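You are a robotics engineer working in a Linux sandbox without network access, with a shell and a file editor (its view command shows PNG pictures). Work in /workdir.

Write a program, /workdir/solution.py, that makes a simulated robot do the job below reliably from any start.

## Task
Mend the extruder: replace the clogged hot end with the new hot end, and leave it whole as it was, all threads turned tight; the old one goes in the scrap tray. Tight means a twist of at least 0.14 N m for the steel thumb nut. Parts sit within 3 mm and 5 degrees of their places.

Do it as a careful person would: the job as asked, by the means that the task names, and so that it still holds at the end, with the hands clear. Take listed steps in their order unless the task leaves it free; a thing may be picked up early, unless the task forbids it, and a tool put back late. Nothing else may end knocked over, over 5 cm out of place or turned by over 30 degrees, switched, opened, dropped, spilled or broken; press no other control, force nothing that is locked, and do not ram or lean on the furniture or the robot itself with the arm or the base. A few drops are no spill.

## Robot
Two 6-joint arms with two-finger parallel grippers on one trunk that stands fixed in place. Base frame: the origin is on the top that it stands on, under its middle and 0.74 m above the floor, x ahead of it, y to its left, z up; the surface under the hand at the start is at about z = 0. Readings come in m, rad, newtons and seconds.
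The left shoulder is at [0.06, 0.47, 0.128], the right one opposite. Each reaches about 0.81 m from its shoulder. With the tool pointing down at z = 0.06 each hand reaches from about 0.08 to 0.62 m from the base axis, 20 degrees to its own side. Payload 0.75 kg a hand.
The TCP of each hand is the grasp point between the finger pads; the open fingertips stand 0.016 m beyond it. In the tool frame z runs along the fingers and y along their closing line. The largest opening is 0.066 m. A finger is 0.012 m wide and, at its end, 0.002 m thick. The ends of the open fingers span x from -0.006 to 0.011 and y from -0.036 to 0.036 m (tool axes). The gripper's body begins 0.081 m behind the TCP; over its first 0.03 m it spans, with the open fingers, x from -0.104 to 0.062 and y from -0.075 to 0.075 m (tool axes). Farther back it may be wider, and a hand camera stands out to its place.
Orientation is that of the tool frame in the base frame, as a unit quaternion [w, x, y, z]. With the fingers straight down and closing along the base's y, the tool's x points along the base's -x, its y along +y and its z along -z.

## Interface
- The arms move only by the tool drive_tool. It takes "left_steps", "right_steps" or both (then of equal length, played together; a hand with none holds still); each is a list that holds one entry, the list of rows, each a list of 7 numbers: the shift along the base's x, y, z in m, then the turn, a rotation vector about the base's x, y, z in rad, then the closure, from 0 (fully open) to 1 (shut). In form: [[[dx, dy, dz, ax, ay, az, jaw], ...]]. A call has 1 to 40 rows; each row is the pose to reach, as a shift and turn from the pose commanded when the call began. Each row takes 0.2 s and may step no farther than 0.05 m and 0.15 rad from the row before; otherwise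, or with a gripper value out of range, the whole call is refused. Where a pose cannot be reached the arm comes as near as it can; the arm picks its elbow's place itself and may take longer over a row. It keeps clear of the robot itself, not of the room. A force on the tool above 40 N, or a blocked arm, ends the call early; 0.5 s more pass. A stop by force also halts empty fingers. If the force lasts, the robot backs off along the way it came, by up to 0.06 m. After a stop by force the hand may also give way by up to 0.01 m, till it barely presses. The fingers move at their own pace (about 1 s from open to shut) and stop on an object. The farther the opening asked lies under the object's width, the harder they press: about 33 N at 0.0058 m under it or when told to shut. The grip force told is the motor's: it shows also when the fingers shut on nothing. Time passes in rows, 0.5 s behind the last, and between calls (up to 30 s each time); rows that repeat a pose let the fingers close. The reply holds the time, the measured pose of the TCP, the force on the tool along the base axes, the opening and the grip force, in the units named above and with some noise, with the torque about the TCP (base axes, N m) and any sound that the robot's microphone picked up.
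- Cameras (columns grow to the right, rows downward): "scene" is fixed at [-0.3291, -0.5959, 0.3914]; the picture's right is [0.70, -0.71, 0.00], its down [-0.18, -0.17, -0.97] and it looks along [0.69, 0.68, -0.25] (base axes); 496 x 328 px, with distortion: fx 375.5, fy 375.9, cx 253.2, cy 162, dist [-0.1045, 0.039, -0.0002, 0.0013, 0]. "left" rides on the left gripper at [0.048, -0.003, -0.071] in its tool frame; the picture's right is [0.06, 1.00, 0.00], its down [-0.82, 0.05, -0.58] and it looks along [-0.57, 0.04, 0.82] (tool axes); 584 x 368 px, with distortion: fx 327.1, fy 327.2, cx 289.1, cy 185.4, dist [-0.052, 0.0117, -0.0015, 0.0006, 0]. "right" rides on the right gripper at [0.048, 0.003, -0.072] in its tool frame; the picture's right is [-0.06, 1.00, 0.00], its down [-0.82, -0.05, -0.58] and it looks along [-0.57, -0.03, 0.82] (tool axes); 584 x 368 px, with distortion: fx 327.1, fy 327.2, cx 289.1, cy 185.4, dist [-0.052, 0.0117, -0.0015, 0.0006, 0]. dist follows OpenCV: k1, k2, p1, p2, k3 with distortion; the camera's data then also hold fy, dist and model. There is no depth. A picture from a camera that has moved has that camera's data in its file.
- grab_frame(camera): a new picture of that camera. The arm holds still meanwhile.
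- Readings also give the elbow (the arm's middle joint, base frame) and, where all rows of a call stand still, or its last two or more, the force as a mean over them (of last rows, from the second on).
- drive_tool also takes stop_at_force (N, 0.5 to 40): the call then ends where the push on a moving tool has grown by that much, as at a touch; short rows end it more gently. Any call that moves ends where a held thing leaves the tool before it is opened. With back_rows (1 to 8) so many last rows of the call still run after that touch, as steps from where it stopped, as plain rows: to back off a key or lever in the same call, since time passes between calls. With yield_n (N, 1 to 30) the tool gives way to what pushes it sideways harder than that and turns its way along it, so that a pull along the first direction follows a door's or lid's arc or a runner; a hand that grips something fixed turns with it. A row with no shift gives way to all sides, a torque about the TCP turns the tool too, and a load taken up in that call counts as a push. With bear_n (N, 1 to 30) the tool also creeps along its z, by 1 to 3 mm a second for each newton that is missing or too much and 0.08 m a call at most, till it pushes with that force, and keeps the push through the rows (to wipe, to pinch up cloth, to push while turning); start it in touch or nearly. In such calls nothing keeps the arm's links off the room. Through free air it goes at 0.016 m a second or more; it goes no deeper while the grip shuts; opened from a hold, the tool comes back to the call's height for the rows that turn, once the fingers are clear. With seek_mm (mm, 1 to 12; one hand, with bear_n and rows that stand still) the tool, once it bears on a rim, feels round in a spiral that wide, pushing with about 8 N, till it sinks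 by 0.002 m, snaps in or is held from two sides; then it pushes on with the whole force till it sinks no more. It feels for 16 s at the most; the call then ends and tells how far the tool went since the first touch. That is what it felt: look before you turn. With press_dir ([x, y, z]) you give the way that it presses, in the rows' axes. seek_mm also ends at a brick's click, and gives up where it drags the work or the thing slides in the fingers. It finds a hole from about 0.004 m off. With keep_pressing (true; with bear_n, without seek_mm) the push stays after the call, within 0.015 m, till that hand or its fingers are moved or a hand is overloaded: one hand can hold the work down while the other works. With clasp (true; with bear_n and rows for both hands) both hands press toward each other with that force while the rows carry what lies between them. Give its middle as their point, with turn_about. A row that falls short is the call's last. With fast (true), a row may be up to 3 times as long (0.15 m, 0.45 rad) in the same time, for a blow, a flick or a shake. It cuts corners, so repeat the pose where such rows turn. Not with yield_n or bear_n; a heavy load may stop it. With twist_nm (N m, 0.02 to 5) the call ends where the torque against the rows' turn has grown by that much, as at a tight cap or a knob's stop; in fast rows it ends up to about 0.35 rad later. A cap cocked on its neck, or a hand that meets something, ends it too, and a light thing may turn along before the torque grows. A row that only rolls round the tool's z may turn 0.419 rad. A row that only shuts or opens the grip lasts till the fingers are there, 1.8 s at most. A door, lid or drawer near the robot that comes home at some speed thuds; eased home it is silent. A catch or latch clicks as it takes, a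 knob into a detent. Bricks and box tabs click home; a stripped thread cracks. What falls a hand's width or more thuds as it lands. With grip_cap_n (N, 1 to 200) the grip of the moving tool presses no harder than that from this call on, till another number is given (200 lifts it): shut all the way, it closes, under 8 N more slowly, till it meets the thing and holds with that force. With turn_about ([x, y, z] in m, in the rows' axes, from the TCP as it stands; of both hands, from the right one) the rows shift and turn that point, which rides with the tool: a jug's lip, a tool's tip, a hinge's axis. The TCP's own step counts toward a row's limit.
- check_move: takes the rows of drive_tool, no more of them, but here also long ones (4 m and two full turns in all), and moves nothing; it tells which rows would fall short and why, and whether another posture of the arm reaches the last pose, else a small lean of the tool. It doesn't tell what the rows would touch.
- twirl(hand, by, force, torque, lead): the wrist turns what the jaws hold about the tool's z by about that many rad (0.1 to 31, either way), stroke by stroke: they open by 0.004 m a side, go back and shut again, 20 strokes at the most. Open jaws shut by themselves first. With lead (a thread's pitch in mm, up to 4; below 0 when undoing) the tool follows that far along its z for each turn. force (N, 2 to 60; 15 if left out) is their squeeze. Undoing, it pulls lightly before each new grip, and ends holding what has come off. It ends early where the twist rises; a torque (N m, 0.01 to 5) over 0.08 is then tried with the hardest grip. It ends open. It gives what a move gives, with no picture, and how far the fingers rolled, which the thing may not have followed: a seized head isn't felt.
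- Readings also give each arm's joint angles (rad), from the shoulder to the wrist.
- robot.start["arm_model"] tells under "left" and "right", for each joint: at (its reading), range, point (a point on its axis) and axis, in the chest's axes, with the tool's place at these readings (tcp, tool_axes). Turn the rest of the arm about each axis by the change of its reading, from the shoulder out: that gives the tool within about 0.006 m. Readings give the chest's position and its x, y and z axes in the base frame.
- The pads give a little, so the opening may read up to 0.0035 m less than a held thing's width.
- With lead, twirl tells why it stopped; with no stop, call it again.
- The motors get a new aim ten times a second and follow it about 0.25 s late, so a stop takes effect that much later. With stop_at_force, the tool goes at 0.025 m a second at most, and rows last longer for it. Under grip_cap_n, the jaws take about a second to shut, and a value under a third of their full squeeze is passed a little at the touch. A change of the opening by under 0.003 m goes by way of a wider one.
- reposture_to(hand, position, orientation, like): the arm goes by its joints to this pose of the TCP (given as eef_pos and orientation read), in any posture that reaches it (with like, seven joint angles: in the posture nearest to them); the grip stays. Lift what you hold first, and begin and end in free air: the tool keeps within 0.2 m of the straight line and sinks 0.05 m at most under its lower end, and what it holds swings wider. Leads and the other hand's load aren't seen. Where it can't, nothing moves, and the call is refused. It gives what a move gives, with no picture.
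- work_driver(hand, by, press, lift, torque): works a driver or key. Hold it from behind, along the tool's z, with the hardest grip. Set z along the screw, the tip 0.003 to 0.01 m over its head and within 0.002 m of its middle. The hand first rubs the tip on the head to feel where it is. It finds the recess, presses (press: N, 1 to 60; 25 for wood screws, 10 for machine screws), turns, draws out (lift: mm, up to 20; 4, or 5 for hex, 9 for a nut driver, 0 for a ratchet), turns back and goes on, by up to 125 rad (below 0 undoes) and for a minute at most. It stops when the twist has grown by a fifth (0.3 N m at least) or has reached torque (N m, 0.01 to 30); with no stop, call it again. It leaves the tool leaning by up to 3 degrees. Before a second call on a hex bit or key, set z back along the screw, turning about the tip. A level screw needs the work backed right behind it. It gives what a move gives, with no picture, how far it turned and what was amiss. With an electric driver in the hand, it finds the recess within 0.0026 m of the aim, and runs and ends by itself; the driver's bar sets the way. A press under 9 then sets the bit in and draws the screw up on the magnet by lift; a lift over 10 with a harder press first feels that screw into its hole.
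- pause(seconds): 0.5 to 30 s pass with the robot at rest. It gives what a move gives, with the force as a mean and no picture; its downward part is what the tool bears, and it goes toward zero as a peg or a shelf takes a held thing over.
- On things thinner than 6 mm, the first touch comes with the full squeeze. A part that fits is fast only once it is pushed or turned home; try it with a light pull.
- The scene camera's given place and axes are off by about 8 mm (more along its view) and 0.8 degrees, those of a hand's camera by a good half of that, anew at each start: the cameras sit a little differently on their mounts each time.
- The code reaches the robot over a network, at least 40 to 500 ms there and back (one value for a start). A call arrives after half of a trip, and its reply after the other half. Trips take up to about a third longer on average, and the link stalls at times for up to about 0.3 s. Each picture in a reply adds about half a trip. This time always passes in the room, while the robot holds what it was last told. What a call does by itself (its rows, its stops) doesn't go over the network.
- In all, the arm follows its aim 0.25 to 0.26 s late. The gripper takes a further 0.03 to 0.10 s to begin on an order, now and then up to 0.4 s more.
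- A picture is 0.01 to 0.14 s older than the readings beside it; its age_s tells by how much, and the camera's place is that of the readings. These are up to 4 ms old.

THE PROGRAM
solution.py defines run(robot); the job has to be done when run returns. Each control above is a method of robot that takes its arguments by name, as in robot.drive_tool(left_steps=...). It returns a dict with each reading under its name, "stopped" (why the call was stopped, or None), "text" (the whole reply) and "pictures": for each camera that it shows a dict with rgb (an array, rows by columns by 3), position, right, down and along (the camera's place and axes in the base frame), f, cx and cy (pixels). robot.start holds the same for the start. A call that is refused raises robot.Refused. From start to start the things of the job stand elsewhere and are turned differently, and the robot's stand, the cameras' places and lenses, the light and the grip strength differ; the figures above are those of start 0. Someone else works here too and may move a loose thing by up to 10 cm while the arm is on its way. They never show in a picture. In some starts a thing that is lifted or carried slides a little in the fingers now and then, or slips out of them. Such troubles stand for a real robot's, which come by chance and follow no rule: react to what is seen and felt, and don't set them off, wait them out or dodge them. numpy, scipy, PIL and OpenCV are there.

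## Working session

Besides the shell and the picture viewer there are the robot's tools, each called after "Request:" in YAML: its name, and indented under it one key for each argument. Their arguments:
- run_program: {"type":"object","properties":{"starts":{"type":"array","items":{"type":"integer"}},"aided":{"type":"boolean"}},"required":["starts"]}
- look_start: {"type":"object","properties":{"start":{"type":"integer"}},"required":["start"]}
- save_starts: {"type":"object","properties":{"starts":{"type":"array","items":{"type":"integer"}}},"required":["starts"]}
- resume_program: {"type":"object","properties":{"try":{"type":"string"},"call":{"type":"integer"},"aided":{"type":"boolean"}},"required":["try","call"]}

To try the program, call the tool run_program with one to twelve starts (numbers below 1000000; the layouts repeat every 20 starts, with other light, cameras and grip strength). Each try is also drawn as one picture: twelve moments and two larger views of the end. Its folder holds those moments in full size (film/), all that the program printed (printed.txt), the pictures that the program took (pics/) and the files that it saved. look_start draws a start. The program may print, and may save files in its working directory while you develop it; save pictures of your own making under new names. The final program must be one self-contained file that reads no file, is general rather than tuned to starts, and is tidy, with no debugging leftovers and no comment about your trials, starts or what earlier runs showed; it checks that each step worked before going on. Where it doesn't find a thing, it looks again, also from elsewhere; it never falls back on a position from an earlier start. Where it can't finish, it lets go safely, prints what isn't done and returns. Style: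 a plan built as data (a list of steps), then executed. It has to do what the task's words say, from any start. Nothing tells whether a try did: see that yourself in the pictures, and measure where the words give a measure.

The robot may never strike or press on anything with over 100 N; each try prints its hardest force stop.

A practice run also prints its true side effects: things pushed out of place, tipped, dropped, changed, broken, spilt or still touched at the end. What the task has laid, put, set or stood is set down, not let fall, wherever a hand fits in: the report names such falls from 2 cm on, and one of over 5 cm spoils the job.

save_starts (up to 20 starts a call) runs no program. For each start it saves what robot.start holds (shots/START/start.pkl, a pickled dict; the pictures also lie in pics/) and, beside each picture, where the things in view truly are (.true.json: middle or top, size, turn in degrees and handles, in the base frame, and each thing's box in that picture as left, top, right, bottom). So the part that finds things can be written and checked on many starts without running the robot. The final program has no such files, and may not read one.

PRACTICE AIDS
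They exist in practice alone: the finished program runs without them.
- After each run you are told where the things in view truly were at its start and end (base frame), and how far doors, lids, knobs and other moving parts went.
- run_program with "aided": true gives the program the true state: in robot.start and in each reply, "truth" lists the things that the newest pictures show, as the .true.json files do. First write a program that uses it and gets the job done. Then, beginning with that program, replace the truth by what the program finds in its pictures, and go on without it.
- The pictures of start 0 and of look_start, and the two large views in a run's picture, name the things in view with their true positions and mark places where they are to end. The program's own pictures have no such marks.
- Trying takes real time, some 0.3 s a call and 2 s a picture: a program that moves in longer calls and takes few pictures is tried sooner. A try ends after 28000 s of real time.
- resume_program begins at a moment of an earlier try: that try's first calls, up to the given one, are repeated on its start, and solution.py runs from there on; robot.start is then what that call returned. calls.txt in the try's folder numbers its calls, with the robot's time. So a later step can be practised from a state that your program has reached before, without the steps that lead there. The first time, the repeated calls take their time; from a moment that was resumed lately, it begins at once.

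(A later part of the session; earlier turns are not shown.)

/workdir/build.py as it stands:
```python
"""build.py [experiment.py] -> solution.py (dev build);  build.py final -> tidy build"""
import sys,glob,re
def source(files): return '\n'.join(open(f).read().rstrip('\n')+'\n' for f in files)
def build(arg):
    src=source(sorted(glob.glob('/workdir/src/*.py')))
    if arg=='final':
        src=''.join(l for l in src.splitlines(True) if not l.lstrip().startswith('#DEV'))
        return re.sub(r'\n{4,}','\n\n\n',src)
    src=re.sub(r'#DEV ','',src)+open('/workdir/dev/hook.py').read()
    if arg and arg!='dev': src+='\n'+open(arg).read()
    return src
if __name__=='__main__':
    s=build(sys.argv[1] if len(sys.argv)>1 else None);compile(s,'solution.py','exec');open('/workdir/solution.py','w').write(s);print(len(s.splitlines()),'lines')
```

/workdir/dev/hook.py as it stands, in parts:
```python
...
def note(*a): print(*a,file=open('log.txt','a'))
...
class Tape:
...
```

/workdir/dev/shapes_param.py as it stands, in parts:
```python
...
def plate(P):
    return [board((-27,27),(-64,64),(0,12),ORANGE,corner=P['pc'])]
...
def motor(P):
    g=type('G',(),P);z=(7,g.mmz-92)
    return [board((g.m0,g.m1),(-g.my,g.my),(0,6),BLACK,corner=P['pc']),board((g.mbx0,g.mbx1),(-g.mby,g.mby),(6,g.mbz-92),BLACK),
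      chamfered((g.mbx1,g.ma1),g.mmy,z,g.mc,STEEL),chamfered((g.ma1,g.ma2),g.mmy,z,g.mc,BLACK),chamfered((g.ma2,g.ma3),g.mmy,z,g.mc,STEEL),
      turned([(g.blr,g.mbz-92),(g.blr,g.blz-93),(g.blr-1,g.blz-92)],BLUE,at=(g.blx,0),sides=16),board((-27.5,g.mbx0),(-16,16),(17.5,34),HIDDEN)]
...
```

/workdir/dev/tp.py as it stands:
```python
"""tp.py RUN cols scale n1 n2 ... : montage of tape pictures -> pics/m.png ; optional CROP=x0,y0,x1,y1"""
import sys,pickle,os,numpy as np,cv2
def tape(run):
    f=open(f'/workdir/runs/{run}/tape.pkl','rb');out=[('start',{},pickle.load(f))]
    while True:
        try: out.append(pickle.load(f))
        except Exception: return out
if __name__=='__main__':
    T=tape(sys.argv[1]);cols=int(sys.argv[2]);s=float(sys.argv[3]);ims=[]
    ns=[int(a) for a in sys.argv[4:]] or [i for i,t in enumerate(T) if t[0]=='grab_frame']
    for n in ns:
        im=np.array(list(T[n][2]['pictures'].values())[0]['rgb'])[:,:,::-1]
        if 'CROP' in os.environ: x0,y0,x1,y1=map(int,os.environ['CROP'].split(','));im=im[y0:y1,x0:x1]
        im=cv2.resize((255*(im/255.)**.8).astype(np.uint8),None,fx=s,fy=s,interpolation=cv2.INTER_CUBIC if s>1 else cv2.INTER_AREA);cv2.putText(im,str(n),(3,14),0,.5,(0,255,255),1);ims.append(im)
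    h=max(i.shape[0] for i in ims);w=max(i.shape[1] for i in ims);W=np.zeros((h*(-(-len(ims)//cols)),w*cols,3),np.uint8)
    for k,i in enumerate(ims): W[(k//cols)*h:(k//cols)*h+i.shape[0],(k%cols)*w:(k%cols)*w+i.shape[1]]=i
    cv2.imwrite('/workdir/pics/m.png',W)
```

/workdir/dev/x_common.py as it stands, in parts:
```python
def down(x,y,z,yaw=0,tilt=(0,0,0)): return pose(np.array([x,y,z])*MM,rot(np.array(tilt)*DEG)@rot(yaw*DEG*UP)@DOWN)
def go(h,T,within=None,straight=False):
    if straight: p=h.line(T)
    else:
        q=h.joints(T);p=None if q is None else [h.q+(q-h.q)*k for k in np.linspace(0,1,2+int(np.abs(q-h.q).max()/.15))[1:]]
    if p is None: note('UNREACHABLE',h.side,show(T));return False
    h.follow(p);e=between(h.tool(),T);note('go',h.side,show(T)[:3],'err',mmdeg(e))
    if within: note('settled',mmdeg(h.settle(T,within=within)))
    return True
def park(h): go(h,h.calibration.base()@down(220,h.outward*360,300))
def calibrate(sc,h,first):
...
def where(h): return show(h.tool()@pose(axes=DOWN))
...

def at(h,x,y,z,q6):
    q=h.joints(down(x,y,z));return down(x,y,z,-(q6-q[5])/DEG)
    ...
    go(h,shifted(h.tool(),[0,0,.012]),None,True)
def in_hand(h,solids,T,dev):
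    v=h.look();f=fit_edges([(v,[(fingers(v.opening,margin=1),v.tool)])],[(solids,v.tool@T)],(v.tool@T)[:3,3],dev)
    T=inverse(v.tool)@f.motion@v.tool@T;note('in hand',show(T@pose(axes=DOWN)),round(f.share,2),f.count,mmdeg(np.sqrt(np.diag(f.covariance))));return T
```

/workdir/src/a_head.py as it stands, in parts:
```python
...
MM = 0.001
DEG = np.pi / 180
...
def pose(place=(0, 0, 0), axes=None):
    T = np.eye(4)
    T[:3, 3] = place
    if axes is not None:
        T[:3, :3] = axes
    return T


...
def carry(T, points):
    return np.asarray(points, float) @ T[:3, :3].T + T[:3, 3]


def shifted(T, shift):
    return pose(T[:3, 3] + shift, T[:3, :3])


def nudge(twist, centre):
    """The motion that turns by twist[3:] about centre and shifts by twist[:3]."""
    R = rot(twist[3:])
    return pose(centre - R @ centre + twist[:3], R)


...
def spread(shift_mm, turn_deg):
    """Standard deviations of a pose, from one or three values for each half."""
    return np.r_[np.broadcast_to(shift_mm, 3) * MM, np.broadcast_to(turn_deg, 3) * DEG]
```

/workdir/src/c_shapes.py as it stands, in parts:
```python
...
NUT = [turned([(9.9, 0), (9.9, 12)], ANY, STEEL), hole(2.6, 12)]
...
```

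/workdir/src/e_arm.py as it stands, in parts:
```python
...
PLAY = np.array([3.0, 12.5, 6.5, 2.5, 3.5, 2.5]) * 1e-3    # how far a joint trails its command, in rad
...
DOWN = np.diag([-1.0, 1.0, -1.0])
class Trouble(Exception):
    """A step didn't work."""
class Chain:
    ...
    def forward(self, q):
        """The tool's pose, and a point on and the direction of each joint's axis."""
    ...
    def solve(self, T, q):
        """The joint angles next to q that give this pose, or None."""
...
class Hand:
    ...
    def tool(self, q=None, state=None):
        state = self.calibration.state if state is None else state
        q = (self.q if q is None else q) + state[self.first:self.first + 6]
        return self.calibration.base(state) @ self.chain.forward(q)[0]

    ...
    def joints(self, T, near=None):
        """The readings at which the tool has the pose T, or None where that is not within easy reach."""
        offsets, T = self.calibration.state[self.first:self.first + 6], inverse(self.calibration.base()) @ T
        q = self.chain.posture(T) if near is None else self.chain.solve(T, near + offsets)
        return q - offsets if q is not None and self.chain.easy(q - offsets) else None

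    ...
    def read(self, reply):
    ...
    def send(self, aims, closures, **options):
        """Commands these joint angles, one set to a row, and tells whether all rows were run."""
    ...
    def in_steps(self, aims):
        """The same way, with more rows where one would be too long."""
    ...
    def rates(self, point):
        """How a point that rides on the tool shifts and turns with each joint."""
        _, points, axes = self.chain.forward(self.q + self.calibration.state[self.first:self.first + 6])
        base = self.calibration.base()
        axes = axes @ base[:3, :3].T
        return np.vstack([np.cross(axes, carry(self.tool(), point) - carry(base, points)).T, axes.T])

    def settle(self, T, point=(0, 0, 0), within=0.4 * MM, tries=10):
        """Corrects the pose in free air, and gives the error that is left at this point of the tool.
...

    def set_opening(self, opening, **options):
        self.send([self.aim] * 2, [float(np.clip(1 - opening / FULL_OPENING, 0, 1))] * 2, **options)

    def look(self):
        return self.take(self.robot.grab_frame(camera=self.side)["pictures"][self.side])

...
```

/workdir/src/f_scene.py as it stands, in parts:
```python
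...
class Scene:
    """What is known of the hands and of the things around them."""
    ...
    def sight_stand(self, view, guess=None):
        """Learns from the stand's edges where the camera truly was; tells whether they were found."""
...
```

```bash
cd /workdir && sed -n '/^cal /,/in hand/p' runs/010_start0/log.txt | cut -c1-170 | tail -52; python dev/tp.py 010_start0 3 0.8 71 73 75 77 90 211
```

```text
 #42 108s drive r 14  F [-1.9, -1.7, -0.2] Tz -0.02 w 0.0185 33.6  
rolled [   2.8   -50.64  122.79    0.27    0.93 -151.27] q6 lag -0.008
 #43 110s drive r 2  F [-0.5, -1.0, -0.9] Tz -0.01 w 0.0245 0.1  
 #44 114s drive r 14  F [1.0, 0.7, 0.3] Tz 0.02 w 0.0245 0.0  
rolled [  3.1  -50.93 122.4    0.65   0.17 -99.79] q6 lag 0.004
 #45 115s drive r 2  F [-0.4, -0.2, 0.1] Tz 0.03 w 0.0187 32.8  
gripped [  1.08 -50.14 122.4    0.52   0.17 -99.7 ]
 #46 119s drive r 14  F [0.0, 1.2, 0.8] Tz -0.02 w 0.0187 33.0  
rolled [   2.4   -51.14  122.99    0.12    0.78 -151.27] q6 lag -0.008
 #47 120s drive r 2  F [-2.9, -3.4, -2.0] Tz -0.03 w 0.0248 0.1  
 #48 124s drive r 14  F [-2.1, -2.2, -2.3] Tz 0.03 w 0.0248 0.1  
rolled [  2.6  -51.53 122.8    0.52   0.04 -99.7 ] q6 lag 0.004
 #49 125s drive r 2  F [-0.9, -1.5, 0.4] Tz 0.06 w 0.0182 32.8  
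gripped [  1.09 -50.34 122.89   0.39   0.3  -99.79]
 #50 129s drive r 14  F [0.3, 0.7, 0.2] Tz -0.03 w 0.0182 32.7  
rolled [   2.    -50.95  123.58   -0.04    0.78 -151.27] q6 lag -0.008
 #51 130s drive r 2  F [1.4, 1.3, -12.4] Tz -0.04 w 0.0182 33.2  
pull 0.1 [   2.    -50.84  123.69    0.11    0.62 -150.91]
 #52 131s drive r 1  F [0.3, 1.5, 0.3] Tz -0.02 w 0.0182 33.1  
 #53 132s drive r 2  F [-3.8, -3.8, -1.4] Tz -0.03 w 0.0253 0.2  
 #54 136s drive r 14  F [-1.4, -1.4, -1.5] Tz 0.0 w 0.0253 0.1  
rolled [  3.3  -51.22 123.1    0.65   0.04 -99.7 ] q6 lag 0.004
 #55 137s drive r 2  F [-2.5, -3.6, 0.5] Tz 0.01 w 0.0187 33.2  
gripped [  1.29 -50.94 123.19   0.39   0.17 -99.54]
 #56 141s drive r 14  F [-2.2, -2.6, 0.2] Tz -0.01 w 0.0187 33.2  
rolled [   1.91  -51.45  124.38   -0.04    0.62 -151.27] q6 lag -0.009
 #57 142s drive r 2  F [0.7, 2.0, -3.6] Tz -0.01 w 0.0187 32.8  
pull 1.71 [   2.2   -51.24  126.09    0.43    0.62 -150.8 ]
 #58 143s drive r 1  F [-1.6, -1.9, 0.0] Tz -0.01 w 0.0187 33.1  
 #59 145s drive r 2  F [-0.9, 0.4, -0.5] Tz 0.02 w 0.0248 0.1  
 #60 148s drive r 14  F [1.1, 2.5, 1.0] Tz 0.04 w 0.0248 0.0  
rolled [   3.5   -50.82  126.11    0.92    0.3  -100.02] q6 lag 0.001
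 #61 150s drive r 2  F [-0.6, 0.8, 2.1] Tz 0.01 w 0.0182 32.8  
gripped [  1.18 -49.63 126.21   0.92   0.17 -99.86]
 #62 153s drive r 14  F [-1.5, -2.1, -0.3] Tz 0.01 w 0.0182 33.1  
rolled [   2.7   -50.94  127.2     0.58    0.93 -151.02] q6 lag -0.005
 #63 155s drive r 2  F [0.3, 2.4, -3.2] Tz -0.05 w 0.0182 33.2  
pull 0.8 [   2.7   -51.03  128.      0.74    0.77 -150.8 ]
 #64 156s drive r 1  F [0.3, 0.0, 1.9] Tz 0.02 w 0.0182 33.4  
 #65 157s drive r 2  F [1.4, 1.1, 2.2] Tz 0.01 w 0.0253 0.1  
 #66 161s drive r 14  F [-1.2, -0.7, 0.9] Tz -0.02 w 0.0253 0.0  
rolled [  3.39 -50.42 127.52   1.18   0.17 -99.86] q6 lag 0.001
 #67 162s drive r 2  F [0.9, 2.9, 3.5] Tz 0.01 w 0.018 33.1  
gripped [  1.37 -49.13 127.41   1.05   0.17 -99.79]
 #68 164s drive r 14  F [-0.2, 0.3, 0.0] Tz -0.05 w 0.0 23.3 stopped in row 5 (right hand): the held thing left the tool; the commanded pose is now the measured one ['sto
rolled [ -7.32 -42.18 127.01   1.45   0.34 -27.17] q6 lag -0.004
 #69 165s drive r 2  F [4.3, 5.9, 0.0] Tz -0.01 w 0.0 23.6  
pull 3.82 [ -7.31 -42.28 130.83   1.92   0.22 -27.9 ]
 #70 167s drive r 5  F [-3.3, -2.5, -2.5] Tz 0.0 w 0.0 24.0  
go right [ -7.31 -42.28 142.83] err [-0.98 -2.52 -1.45 -1.12  0.73  1.43]
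 #71 pic right
in hand [-0.   0.7 19.5  0.   0.   0. ] 0.0 0 [2. 2. 2. 3. 3. 3.]
```

View /workdir/pics/m.png

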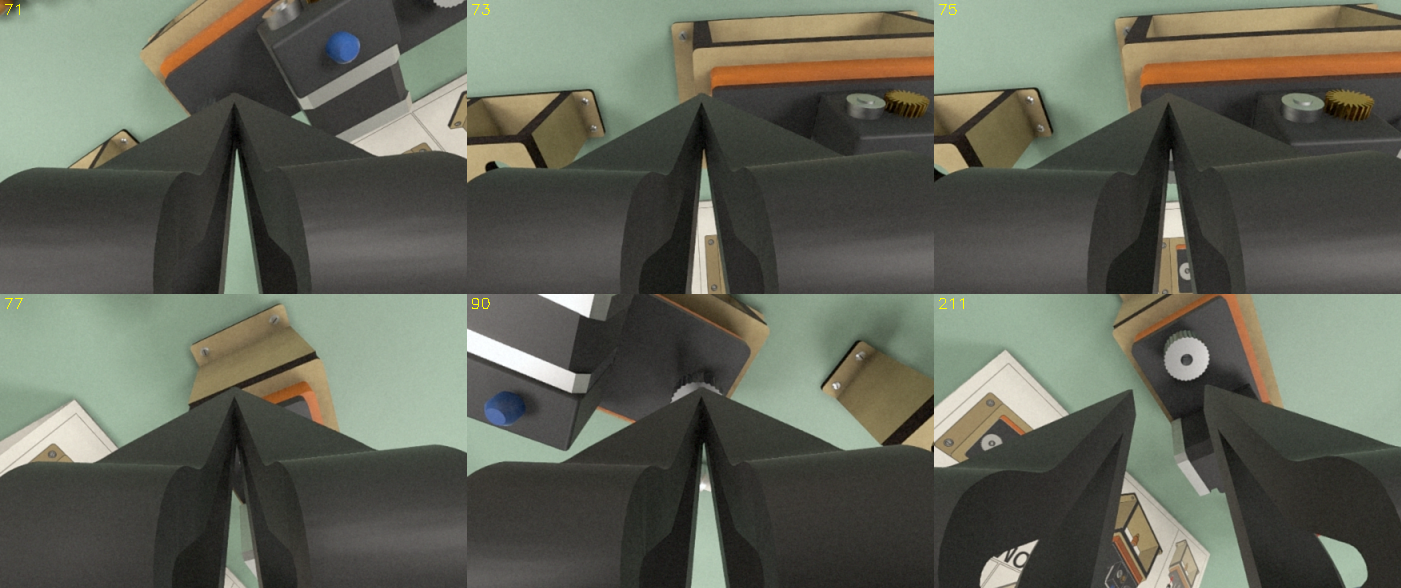

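```bash
cd /workdir
python - <<'E'
s=open('src/e_arm.py').read()
s=s.replace('''    def set_opening(''','''    def spin(self, angle, point, rise=0.0, **options):
        """Rolls the tool about its z through a point of it; anticlockwise, seen from the wrist, if positive."""
        start, aims = self.chain.forward(self.aim + self.sag)[0], [self.aim]
        for part in np.linspace(0, 1, 2 + int(abs(angle) / options.pop("step", 0.38)))[1:]:
            T = start @ nudge(np.array([0, 0, -rise, 0, 0, -angle]) * part, np.asarray(point, float))
            aims.append(self.chain.solve(T, aims[-1] + self.sag) - self.sag)
        return self.send(aims[1:], [self.closure] * len(aims), **options)

    def lean(self, height):
        """Commands the tool to this height by the shoulder alone; gives how far it stays from there."""
        step = np.zeros(6)
        step[1] = (height - self.tool()[2, 3]) / self.rates(np.zeros(3))[2, 1]
        aim = np.where(step == 0, self.aim, self.q + step + np.sign(step) * PLAY)
        self.send(self.in_steps([self.aim, (self.aim + aim) / 2, aim, aim]), [self.closure] * 9)
        return self.tool()[2, 3] - height

    def relax(self):
        """Takes the push off whatever the tool touches."""
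        self.send(self.in_steps([self.aim, self.q]), [self.closure] * 9)

    def set_opening(''')
open('src/e_arm.py','w').write(s)
s=open('dev/x_common.py').read()
a=s.index('def at(h');b=s.index('def in_hand')
s=s[:a]+'''PAD=np.array([2.5,.72,14.])*MM
def at(h,x,y,z,q6,p=PAD):
    q=h.joints(down(x,y,z+14));T=down(x,y,z,-(q6-q[5])/DEG);return shifted(T,T[:3,3]-carry(T,p))
def pad(h,p=PAD): return np.r_[carry(h.tool(),p)/MM,where(h)[3:]].round(2)
def unscrew(sc,h,y):
    h.set_opening(.026)
    go(h,at(h,2,y,125,2.7));sc.sight_stand(h.look())
    go(h,at(h,2,y,102,2.7),None,True);h.settle(at(h,2,y,102,2.7),PAD,.6*MM)
    for k in range(12):
        h.set_opening(0);note('gripped',pad(h))
        if not h.spin(5.4,PAD,.0006): raise Trouble('spin')
        note('spun',pad(h))
        if k>=6:
            z=h.tool()[2,3];a=h.aim;r=h.lean(z+.007);note('lean',r/MM,pad(h))
            if r>-.004: break
            h.send([a],[1.])
        h.set_opening(.025);h.spin(-5.4,PAD)
    go(h,shifted(h.tool(),[0,0,.012]),None,True)
    if h.opening<.015: raise Trouble('lost')
'''+s[b:]
open('dev/x_common.py','w').write(s)
E
cat > dev/x1.py <<'E'
def nut_test(sc,h):
    unscrew(sc,h,-52);sc.nuts[0].pose=None;sc.built=sc.built[1:]
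    G=in_hand(h,NUT,pose([.0025,.0007,.018],DOWN),spread(2,3));p=G[:3,3]
    def over(dx,dy,z): return at(h,2+dx,-52+dy,z,-2.7,p)
    go(h,over(0,0,125));sc.sight_stand(h.look())
    for dx,dy in[(0,-1.2),(2,0),(0,-3),(0,0)]:
        note('=== offset',dx,dy)
        go(h,over(dx,dy,114),None,True);go(h,over(dx,dy,110),None,True);h.settle(over(dx,dy,110),p)
        note('nut at',pad(h,p))
        h.lean(h.tool()[2,3]-.011);note('leaned',pad(h,p));h.look()
        h.spin(-5.4,p,-.0006);note('spun',pad(h,p));h.look()
        a=h.aim;note('lean',h.lean(h.tool()[2,3]+.006)/MM,pad(h,p));h.relax()
        if (dx,dy)==(0,0): break
        h.spin(5.4,p,.0006);note('lean',h.lean(h.tool()[2,3]+.008)/MM,pad(h,p))
        go(h,shifted(h.tool(),[0,0,.012]),None,True)
        G=in_hand(h,NUT,G,spread(1,3));p=G[:3,3]
        go(h,over(0,0,125))
    for k in range(10):
        h.set_opening(.025);h.spin(h.aim[5]+2.7,PAD);h.settle(at(h,2,-52,max(102,105.5-.6*k),-2.7),PAD,1.2*MM);h.set_opening(0);q=h.q[5]
        ok=h.spin(-5.4,PAD,-.0006,twist_nm=.1);note('spun',pad(h),h.q[5]-q)
        if not ok: break
    for t in(.1,.15,.2,.3,.5):
        h.send([h.aim]*3,[1.]*3);note('rest',where(h),h.q[5]);
        h.set_opening(.025);h.spin(h.aim[5]+1,PAD);h.settle(at(h,2,-52,102,-1),PAD,1.2*MM);h.set_opening(0);q=h.q[5]
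        h.spin(-.8,PAD,step=.04,twist_nm=t);note('twist',t,'turned',h.q[5]-q,'lag',h.aim[5]-h.q[5]);h.look()
    h.set_opening(.025)
    go(h,shifted(h.tool(),[0,0,.03]),None,True);h.look()
def put(h,x,y,drop,yaw,op):
    z=h.tool()[2,3]/MM;zz=z0[0]-drop
    go(h,down(x,y,z,yaw));go(h,down(x,y,zz+4,yaw),None,True);note('put',h.lean((zz-4)*MM)/MM);h.relax();h.set_opening(op);go(h,down(x,y,zz+35,yaw),None,True)
    h.set_opening(.066);h.look();go(h,down(x-25,y,zz+60,yaw),None,True);h.look();go(h,down(x,y,180,yaw),None,True)
z0=[0]
def strip(sc,h):
    for i,(y,spot) in enumerate([(-52,(-90,-100)),(52,(-90,-135))]):
        unscrew(sc,h,y);sc.nuts[i].pose=None;sc.built=sc.built[1:]
        G=in_hand(h,NUT,pose([.0025,.0007,.018],DOWN),spread(2,3));z0[0]=G[2,3]/MM
        go(h,shifted(h.tool(),[0,0,.035]),None,True);go(h,down(-50,y,172));put(h,*spot,0,0,.03)
    def around(z):
        for x,y,dz,yaw,t in[(-15,-52,0,0,0),(-15,52,0,0,0),(-30,0,20,0,0),(-55,0,0,0,-25),(0,-30,10,90,0)]:
            go(h,down(x,y,z+dz,yaw,(0,t,0)));sc.sight_stand(h.look())
    around(165)
    h.set_opening(.048);go(h,down(8,-.7,165));go(h,down(8,-.7,135),.6*MM,True);h.set_opening(0);note('motor',where(h));z0[0]=h.tool()[2,3]/MM;h.look()
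    go(h,down(8,-.7,165),None,True);h.look();sc.motor.pose=None;sc.built=sc.built[1:];put(h,-160,-90,92,0,.05)
    around(140)
    go(h,down(-2,0,140,90));go(h,down(-2,0,98.5,90),.6*MM,True);h.set_opening(0);note('plate',where(h));z0[0]=h.tool()[2,3]/MM;h.look()
    go(h,down(-2,0,140,90),None,True);h.look();sc.plate.pose=None;sc.built=[];put(h,-150,-230,80,90,.066)
    around(140)
def run(robot):
    robot=Tape(robot);sc=Scene(robot);R,L=sc.hands
    park(L);calibrate(sc,R,True)
    (strip if robot.start['left_eef_pos'][1]>.07 else nut_test)(sc,R)
E
cat dev/x_common.py dev/x1.py > dev/x.py && python build.py dev/x.py
```

```text
941 lines
```

Request:
run_program:
  starts: [0,16]

```text
start 0: the program ran to its end; ended at 437 s after 207 calls; force stops 5, the hardest at 40 N; side effects: ex nut1 on the floor; picture: runs/011_start0/film.png
truly, at the start (base frame, m): new hot end middle [0.186, -0.222, 0.011], turned 174.0 degrees; clamp plate middle [0.298, -0.09, 0.086], turned -90.0 degrees; motor unit middle [0.3, -0.09, 0.117], turned -90.0 degrees; steel thumb nut middle [0.302, -0.038, 0.104], turned -90.0 degrees; steel thumb nut middle [0.302, -0.142, 0.104], turned -90.0 degrees; clogged hot end middle [0.29, -0.09, 0.06], turned -90.0 degrees; scrap tray middle [0.255, 0.145, 0.018], turned -72.0 degrees; extruder leaflet middle [0.529, 0.034, 0.133], turned -88.0 degrees
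truly, at the end (base frame, m): new hot end middle [0.186, -0.222, 0.011], turned 174.0 degrees; clamp plate middle [0.298, -0.09, 0.086], turned -90.0 degrees; motor unit middle [0.3, -0.09, 0.117], turned -90.0 degrees; steel thumb nut middle [0.302, -0.038, 0.104], turned -89.0 degrees; steel thumb nut middle [-2.449, 0.837, -0.734], turned -141.0 degrees; clogged hot end middle [0.29, -0.09, 0.06], turned -90.0 degrees; extruder leaflet middle [0.529, 0.034, 0.133], turned -88.0 degrees; scrap tray middle [0.255, 0.145, 0.018], turned -72.0 degrees

start 16: the program ran to its end; ended at 525 s after 261 calls; force stops 11, the hardest at 53 N; side effects: none; picture: runs/011_start16/film.png
truly, at the start (base frame, m): new hot end middle [0.178, -0.029, 0.011], turned 43.0 degrees; clamp plate middle [0.298, -0.09, 0.086], turned -90.0 degrees; motor unit middle [0.3, -0.09, 0.117], turned -90.0 degrees; steel thumb nut middle [0.302, -0.038, 0.104], turned -90.0 degrees; steel thumb nut middle [0.302, -0.142, 0.104], turned -90.0 degrees; clogged hot end middle [0.29, -0.09, 0.06], turned -90.0 degrees; scrap top [0.43, 0.168, 0.004], turned -101.0 degrees; extruder leaflet middle [0.488, -0.217, 0.133], turned -102.0 degrees; scrap tray middle [0.43, 0.168, 0.018], turned -101.0 degrees
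truly, at the end (base frame, m): new hot end middle [0.178, -0.029, 0.011], turned 43.0 degrees; clamp plate middle [0.309, -0.091, 0.103], turned -102.0 degrees; motor unit middle [0.045, -0.088, 0.027], turned 44.0 degrees; steel thumb nut middle [0.044, 0.049, 0.01], turned 8.0 degrees; steel thumb nut middle [0.326, -0.237, 0.01], turned -121.0 degrees; clogged hot end middle [0.29, -0.091, 0.06], turned -98.0 degrees; scrap top [0.434, 0.171, 0.004], turned -100.0 degrees; extruder leaflet middle [0.488, -0.217, 0.133], turned -102.0 degrees; scrap tray middle [0.434, 0.171, 0.018], turned -100.0 degrees
```

```bash
cd /workdir && sed -n '/^cal /,$p' runs/011_start0/log.txt | grep -v "settle \|pic right" | awk '!/drive r/ || /stop|sound|heard|reach/' | cut -c1-260 | head -75
```

```text
cal right [-0.36 -0.01  0.01 -0.15 -0.66 -1.33] [-2.47  0.02  3.19  0.38 -0.14  0.1 ] base [-306.73   88.4 ] 0.7518085073657105
go right [  0.86 -54.34 139.  ] err [-0.02  2.27  1.57  0.55 -0.15  0.24]
stand right [ 1.22 -0.84  0.3   0.17  0.27 -0.02] sd [0.13 0.12 0.29 0.33 0.12 0.15] 0.87 421
go right [  0.86 -54.34 116.  ] err [ 0.36 -0.44 -0.98 -0.23 -0.04 -0.08]
gripped [   1.47  -51.54  102.58    0.13   -0.02 -100.06]
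spun [   1.54  -52.04  103.13   -0.55   -0.55 -150.95]
gripped [  1.84 -49.65 101.78   0.13  -0.15 -99.58]
spun [   2.88  -51.27  102.36   -0.24   -0.24 -151.31]
gripped [  2.03 -49.17 102.47   0.    -0.15 -99.9 ]
spun [   3.56  -51.09  103.25   -0.39   -0.4  -151.06]
gripped [  1.89 -50.64 101.54  -0.39  -0.28 -99.58]
spun [   2.42  -51.65  102.13   -0.71   -0.55 -151.17]
gripped [  1.65 -50.2  101.65  -0.39  -0.02 -99.58]
spun [   2.49  -51.46  102.32   -0.86   -0.55 -151.17]
gripped [  1.59 -50.64 102.64  -0.39  -0.28 -99.58]
spun [   2.14  -51.83  103.63   -0.55   -0.55 -150.84]
gripped [  1.67 -50.66 103.23  -0.52  -0.28 -99.74]
spun [   2.11  -51.72  103.93   -0.71   -0.39 -151.06]
lean -6.989603913293118 [   2.15  -51.76  103.95   -0.39   -0.24 -150.7 ]
gripped [  2.12 -49.55 105.57   0.    -0.02 -99.9 ]
spun [   2.88  -50.86  106.65   -0.24   -0.24 -151.06]
lean -2.7741534135319323 [   2.88  -50.72  110.91    0.55    0.22 -150.48]
go right [  0.27 -51.39 136.89] err [ 0.39  0.01  1.42  0.23 -0.41 -0.35]
in hand [ 0.53  0.57 16.51  0.2   0.68  0.03] 1.0 68 [0.75 0.5  0.96 1.55 1.52 2.65]
go right [  1.26 -51.76 141.51] err [ 0.37 -0.38 -0.26  0.13  0.21  0.16]
stand right [-0.09 -0.33  0.4   0.25  0.2  -0.1 ] sd [0.13 0.06 0.17 0.2  0.09 0.14] 0.57 251
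=== offset 0 -1.2
go right [  1.26 -52.96 130.51] err [-1.37  0.44  0.24  0.03  0.09  0.16]
go right [  1.26 -52.96 126.51] err [ 0.64 -0.24 -0.96 -0.16 -0.08 -0.07]
nut at [   2.05  -52.97  109.45   -0.05   -0.07 -150.87]
leaned [   1.23  -51.72  102.93   -0.68   -0.69 -150.75]
spun [  1.36 -51.3  101.8   -1.14  -0.18 -99.49]
lean -5.978125785602195 [  1.35 -51.22 101.82  -0.62  -0.17 -99.81]
lean -8.00014223037071 [   1.47  -51.54  102.54   -0.37   -0.38 -150.39]
go right [  0.78 -51.2  131.04] err [ 0.99  0.51 10.02  0.31 -0.27  0.  ]
in hand [ 1.61  0.54 17.55  0.07  1.17  0.24] 0.99 66 [0.54 0.41 0.66 1.52 1.36 2.72]
 #76 192s drive r 4  F [0.5, -0.5, 1.0] Tz -0.02 w 0.0185 33.4 stopped in row 3 (right hand): the force on the tool passed its limit at 40 N (the readings are from after the stop); the commanded pose is now the measured one ['stops so far: 1, the hardest at 40
go right [  0.33 -52.31 142.55] err [ 1.82 -0.17 16.56  1.26 -1.01 -0.57]
=== offset 2 0
 #77 193s drive r 4  F [2.4, 5.3, -12.0] Tz 0.02 w 0.0185 33.2  ['stops so far: 1, the hardest at 40 N']
go right [  2.33 -52.31 131.55] err [ 3.92 -0.17  5.54  0.73 -0.8  -0.44]
 #78 195s drive r 4  F [-1.8, 1.6, -19.2] Tz 0.02 w 0.0185 32.9  ['stops so far: 1, the hardest at 40 N']
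go right [  2.33 -52.31 127.55] err [ 4.02 -0.07  1.5   0.12 -0.25 -0.44]
 #79 197s drive r 4  F [-8.2, -5.0, -24.3] Tz 0.05 w 0.0185 32.9  ['stops so far: 1, the hardest at 40 N']
 #80 198s drive r 4  F [0.7, 0.6, -0.9] Tz -0.01 w 0.0027 0.0  ['stops so far: 1, the hardest at 40 N']
 #81 199s drive r 5  F [-2.6, -0.4, -1.6] Tz -0.03 w 0.0 25.8 stopped in row 1 (right hand): the held thing left the tool; the commanded pose is now the measured one ['stops so far: 1, the hardest at 40 N', 'stopped in row 1 (right hand): the held thing left t
nut at [  17.32  -52.35  123.07    2.62    1.47 -152.13]
 #82 201s drive r 3  F [0.8, 1.1, 1.8] Tz -0.05 w 0.0 25.5  ['stops so far: 1, the hardest at 40 N']
leaned [  17.25  -52.71  119.14    2.15    0.85 -152.16]
 #84 205s drive r 15  F [6.1, 6.4, 0.2] Tz -0.01 w 0.0 26.0  ['stops so far: 1, the hardest at 40 N']
spun [  18.09  -52.02  109.68   -0.36    0.32 -101.29]
 #86 207s drive r 3  F [5.4, 6.4, -0.5] Tz 0.01 w 0.0 26.2  ['stops so far: 1, the hardest at 40 N']
lean 2.768756874002798 [  17.88  -51.01  118.5     1.47    0.84 -101.54]
 #87 208s drive r 1  F [-0.6, -1.7, -3.8] Tz 0.02 w 0.0 26.1  ['stops so far: 1, the hardest at 40 N']
 #88 212s drive r 15  F [4.9, 6.9, 1.2] Tz -0.02 w 0.0 25.3  ['stops so far: 1, the hardest at 40 N']
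 #89 214s drive r 3  F [3.5, 4.3, -1.5] Tz 0.01 w 0.0 25.5  ['stops so far: 1, the hardest at 40 N']
lean 5.47836717993988 [  22.2   -49.43  139.02    4.52    3.82 -152.55]
 #90 215s drive r 5  F [3.4, 3.3, -0.2] Tz -0.03 w 0.0 26.1  ['stops so far: 1, the hardest at 40 N']
go right [ 19.74 -50.75 168.43] err [-4.9  -1.25 -7.87 -1.13  1.26  0.25]
in hand [ 1.61  0.54 17.55  0.07  1.17  0.24] 0.0 0 [1. 1. 1. 3. 3. 3.]
 #92 218s drive r 5  F [1.1, 1.5, -0.9] Tz 0.01 w 0.0 26.0  ['stops so far: 1, the hardest at 40 N']
go right [  0.33 -52.31 142.55] err [ 0.96  2.42 -0.    0.12 -0.24  0.06]
=== offset 0 -3
 #93 220s drive r 5  F [-0.1, -2.6, -2.3] Tz -0.03 w 0.0 25.7  ['stops so far: 1, the hardest at 40 N']
go right [  0.33 -55.31 131.55] err [-0.35  1.12 -1.52  0.03  0.09  0.26]
 #94 221s drive r 4  F [-2.4, -3.5, 1.8] Tz -0.01 w 0.0 25.5  ['stops so far: 1, the hardest at 40 N']
go right [  0.33 -55.31 127.55] err [ 0.09 -0.98 -2.72 -0.19  0.03  0.01]
 #95 223s drive r 4  F [-1.1, -1.5, 1.8] Tz -0.03 w 0.0 26.3  ['stops so far: 1, the hardest at 40 N']
 #96 225s drive r 4  F [-0.3, -0.6, 6.2] Tz 0.03 w 0.0 26.1  ['stops so far: 1, the hardest at 40 N']
 #97 226s drive r 4  F [-3.4, -3.2, 6.7] Tz 0.0 w 0.0 25.4  ['stops so far: 1, the hardest at 40 N']
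 #98 228s drive r 4  F [-2.1, -2.5, 7.7] Tz 0.05 w 0.0 25.8  ['stops so far: 1, the hardest at 40 N']
 #99 230s drive r 4  F [-1.5, -1.9, 12.5] Tz -0.01 w 0.0 25.6  ['stops so far: 1, the hardest at 40 N']
 #100 231s drive r 4  F [-3.0, -2.8, 15.6] Tz 0.03 w 0.0 25.2  ['stops so far: 1, the hardest at 40 N']
 #101 233s drive r 4  F [-3.4, -2.3, 15.4] Tz 0.02 w 0.0 25.8  ['stops so far: 1, the hardest at 40 N']
 #102 234s drive r 4  F [-2.9, -2.1, 20.4] Tz 0.01 w 0.0 26.1  ['stops so far: 1, the hardest at 40 N']
```

```bash
cd /workdir && sed -n '/^cal /,$p' runs/011_start16/log.txt | grep -v "settle \|pic right" | awk '!/drive r/ || /stop|sound|heard|reach/' | cut -c1-260 | head -50
```

```text
cal right [-0.56  0.36 -1.89 -0.38  2.03 -4.03] [-5.56  1.94  1.74  0.05 -0.43 -0.22] base [-301.27   89.8 ] -0.099468426232936
go right [  0.97 -54.39 139.  ] err [ 1.11 -0.08  1.43  0.33 -0.38 -0.29]
stand right [1.89 0.72 0.44 0.43 0.09 0.04] sd [0.12 0.12 0.22 0.22 0.12 0.15] 0.83 406
go right [  0.96 -54.38 116.  ] err [ 0.48  0.34 -5.22 -0.15  0.32 -0.15]
 #25 54s drive r 4  F [1.7, 2.0, 1.8] Tz 0.01 w 0.0302 0.1 stopped in row 3 (right hand): the force on the tool passed its limit at 49 N (the readings are from after the stop); the commanded pose is now the measured one ['stops so far: 1, the hardest at 49 N',
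 #26 55s drive r 2  F [0.1, -0.5, 0.8] Tz 0.04 w 0.0187 32.8  ['stops so far: 1, the hardest at 49 N']
gripped [  3.53 -52.3  107.34   0.64  -0.12 -97.34]
 #27 59s drive r 15  F [2.4, 2.0, 5.3] Tz 0.0 w 0.0186 33.3  ['stops so far: 1, the hardest at 49 N']
spun [   2.92  -52.98  108.09    0.35   -1.33 -148.25]
 #28 60s drive r 2  F [2.2, 2.9, 1.1] Tz 0.02 w 0.0246 0.0  ['stops so far: 1, the hardest at 49 N']
 #29 63s drive r 15  F [3.6, 4.6, 0.2] Tz -0.03 w 0.0246 0.1  ['stops so far: 1, the hardest at 49 N']
 #30 65s drive r 2  F [3.1, 4.6, 0.7] Tz 0.03 w 0.0185 33.3  ['stops so far: 1, the hardest at 49 N']
gripped [  3.52 -51.34 107.54   0.26   0.03 -97.01]
 #31 68s drive r 15  F [3.4, 3.8, 4.5] Tz -0.03 w 0.0185 32.9  ['stops so far: 1, the hardest at 49 N']
spun [   3.98  -52.59  108.      0.66   -1.34 -148.25]
 #32 69s drive r 2  F [2.8, 2.6, 1.0] Tz 0.01 w 0.0255 0.0  ['stops so far: 1, the hardest at 49 N']
 #33 73s drive r 15  F [3.1, 4.0, 4.1] Tz 0.04 w 0.0255 0.2  ['stops so far: 1, the hardest at 49 N']
 #34 74s drive r 2  F [3.5, 4.0, 0.1] Tz 0.06 w 0.0185 32.8  ['stops so far: 1, the hardest at 49 N']
gripped [  3.39 -52.25 107.14   0.38  -0.24 -97.02]
 #35 78s drive r 15  F [3.8, 4.1, 3.8] Tz 0.02 w 0.0185 32.8  ['stops so far: 1, the hardest at 49 N']
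spun [   3.05  -52.75  108.09    0.51   -1.18 -148.36]
 #36 79s drive r 2  F [-0.3, -0.1, -0.4] Tz 0.0 w 0.0244 0.1  ['stops so far: 1, the hardest at 49 N']
 #37 82s drive r 15  F [2.2, 4.2, 1.2] Tz -0.02 w 0.0244 0.0  ['stops so far: 1, the hardest at 49 N']
 #38 84s drive r 2  F [3.0, 5.0, 0.5] Tz 0.08 w 0.0189 33.2  ['stops so far: 1, the hardest at 49 N']
gripped [  3.45 -51.46 107.54   0.25  -0.1  -97.01]
 #39 88s drive r 15  F [4.9, 5.2, 1.7] Tz -0.02 w 0.0187 33.3  ['stops so far: 1, the hardest at 49 N']
spun [   3.88  -52.16  107.89    0.67   -1.19 -148.36]
 #40 89s drive r 2  F [3.5, 3.9, 0.2] Tz -0.02 w 0.0247 0.1  ['stops so far: 1, the hardest at 49 N']
 #41 92s drive r 15  F [4.6, 5.6, 1.1] Tz -0.02 w 0.0246 0.0  ['stops so far: 1, the hardest at 49 N']
 #42 93s drive r 2  F [4.2, 6.8, 1.7] Tz 0.05 w 0.0189 33.0  ['stops so far: 1, the hardest at 49 N']
gripped [  3.64 -51.51 107.33   0.39   0.03 -96.85]
 #43 97s drive r 15  F [5.5, 6.8, 2.3] Tz 0.0 w 0.0189 32.6  ['stops so far: 1, the hardest at 49 N']
spun [   3.96  -52.42  108.2     0.5    -1.49 -148.11]
 #44 98s drive r 2  F [2.6, 2.4, 0.1] Tz 0.04 w 0.0248 0.0  ['stops so far: 1, the hardest at 49 N']
 #45 102s drive r 15  F [4.1, 3.8, 3.1] Tz -0.03 w 0.0248 0.2  ['stops so far: 1, the hardest at 49 N']
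 #46 103s drive r 2  F [2.6, 4.6, 0.1] Tz 0.02 w 0.0185 32.8  ['stops so far: 1, the hardest at 49 N']
gripped [  3.42 -51.88 107.43   0.12  -0.1  -97.01]
 #47 106s drive r 15  F [4.0, 4.5, 2.1] Tz -0.03 w 0.0185 33.2  ['stops so far: 1, the hardest at 49 N']
spun [   3.5   -52.64  107.89    0.19   -1.48 -148.36]
 #48 108s drive r 2  F [4.3, 5.1, 0.6] Tz -0.01 w 0.0244 0.1  ['stops so far: 1, the hardest at 49 N']
 #49 111s drive r 15  F [3.6, 5.1, -0.5] Tz -0.03 w 0.0244 0.0  ['stops so far: 1, the hardest at 49 N']
 #50 112s drive r 2  F [5.1, 5.2, 0.2] Tz -0.01 w 0.0186 32.5  ['stops so far: 1, the hardest at 49 N']
gripped [  3.52 -50.72 107.43  -0.    -0.09 -97.34]
 #51 116s drive r 15  F [6.2, 6.3, 0.6] Tz -0.04 w 0.0187 32.7  ['stops so far: 1, the hardest at 49 N']
spun [   4.35  -51.97  107.88    0.51   -1.18 -148.25]
 #52 117s drive r 3  F [1.0, 0.9, 4.2] Tz 0.05 w 0.0186 32.1  ['stops so far: 1, the hardest at 49 N']
lean -7.101994886392015 [   4.37  -52.05  107.79    0.66   -1.18 -147.89]
 #53 118s drive r 1  F [4.7, 5.2, -0.6] Tz 0.0 w 0.0186 32.9  ['stops so far: 1, the hardest at 49 N']
 #54 119s drive r 2  F [2.4, 3.3, -1.2] Tz 0.06 w 0.0246 0.1  ['stops so far: 1, the hardest at 49 N']
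 #55 123s drive r 15  F [4.4, 4.5, 1.1] Tz 0.02 w 0.0247 0.4  ['stops so far: 1, the hardest at 49 N']
```

```bash
cd /workdir && sed -n '/^cal /,$p' runs/011_start16/log.txt | head -16 | cut -c1-150; ls runs/011_start16/film; python dev/tp.py 011_start16 3 0.7 $(grep "pic right" runs/011_start16/log.txt | sed -n '9,20p' | sed 's/ #//;s/ pic.*//')
```

```text
cal right [-0.56  0.36 -1.89 -0.38  2.03 -4.03] [-5.56  1.94  1.74  0.05 -0.43 -0.22] base [-301.27   89.8 ] -0.099468426232936
 #18 41s drive r 2  F [-1.6, -2.4, -1.6] Tz 0.02 w 0.026 0.0  
 #19 47s drive r 25  F [1.2, 1.5, -0.1] Tz 0.03 w 0.026 0.1  
go right [  0.97 -54.39 139.  ] err [ 1.11 -0.08  1.43  0.33 -0.38 -0.29]
 #20 pic right
stand right [1.89 0.72 0.44 0.43 0.09 0.04] sd [0.12 0.12 0.22 0.22 0.12 0.15] 0.83 406
 #21 49s drive r 6  F [1.1, 1.9, 7.9] Tz 0.06 w 0.0263 0.9  
go right [  0.96 -54.38 116.  ] err [ 0.48  0.34 -5.22 -0.15  0.32 -0.15]
   settle [ 0.41  0.3  -5.24 -0.15  0.32 -0.15]
 #22 50s drive r 4  F [-5.5, -7.5, 8.6] Tz 0.06 w 0.0267 1.5  
   settle [ 0.2   0.36 -5.03 -0.67  0.04 -0.33]
 #23 52s drive r 4  F [-6.4, -9.2, 18.1] Tz 0.07 w 0.0269 3.1  
   settle [ 0.06  0.25 -5.03 -0.33  0.17 -0.32]
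 #24 53s drive r 4  F [-6.0, -9.2, 27.6] Tz 0.24 w 0.027 3.3  
   settle [ 0.02  0.3  -5.04 -0.15  0.32 -0.32]
 #25 54s drive r 4  F [1.7, 2.0, 1.8] Tz 0.01 w 0.0302 0.1 stopped in row 3 (right hand): the force on the tool passed its limit at 49 N (the readings
00_0s.png
01_28s.png
02_53s.png
03_79s.png
04_108s.png
05_139s.png
06_167s.png
07_212s.png
08_274s.png
09_344s.png
10_426s.png
11_525s.png
```

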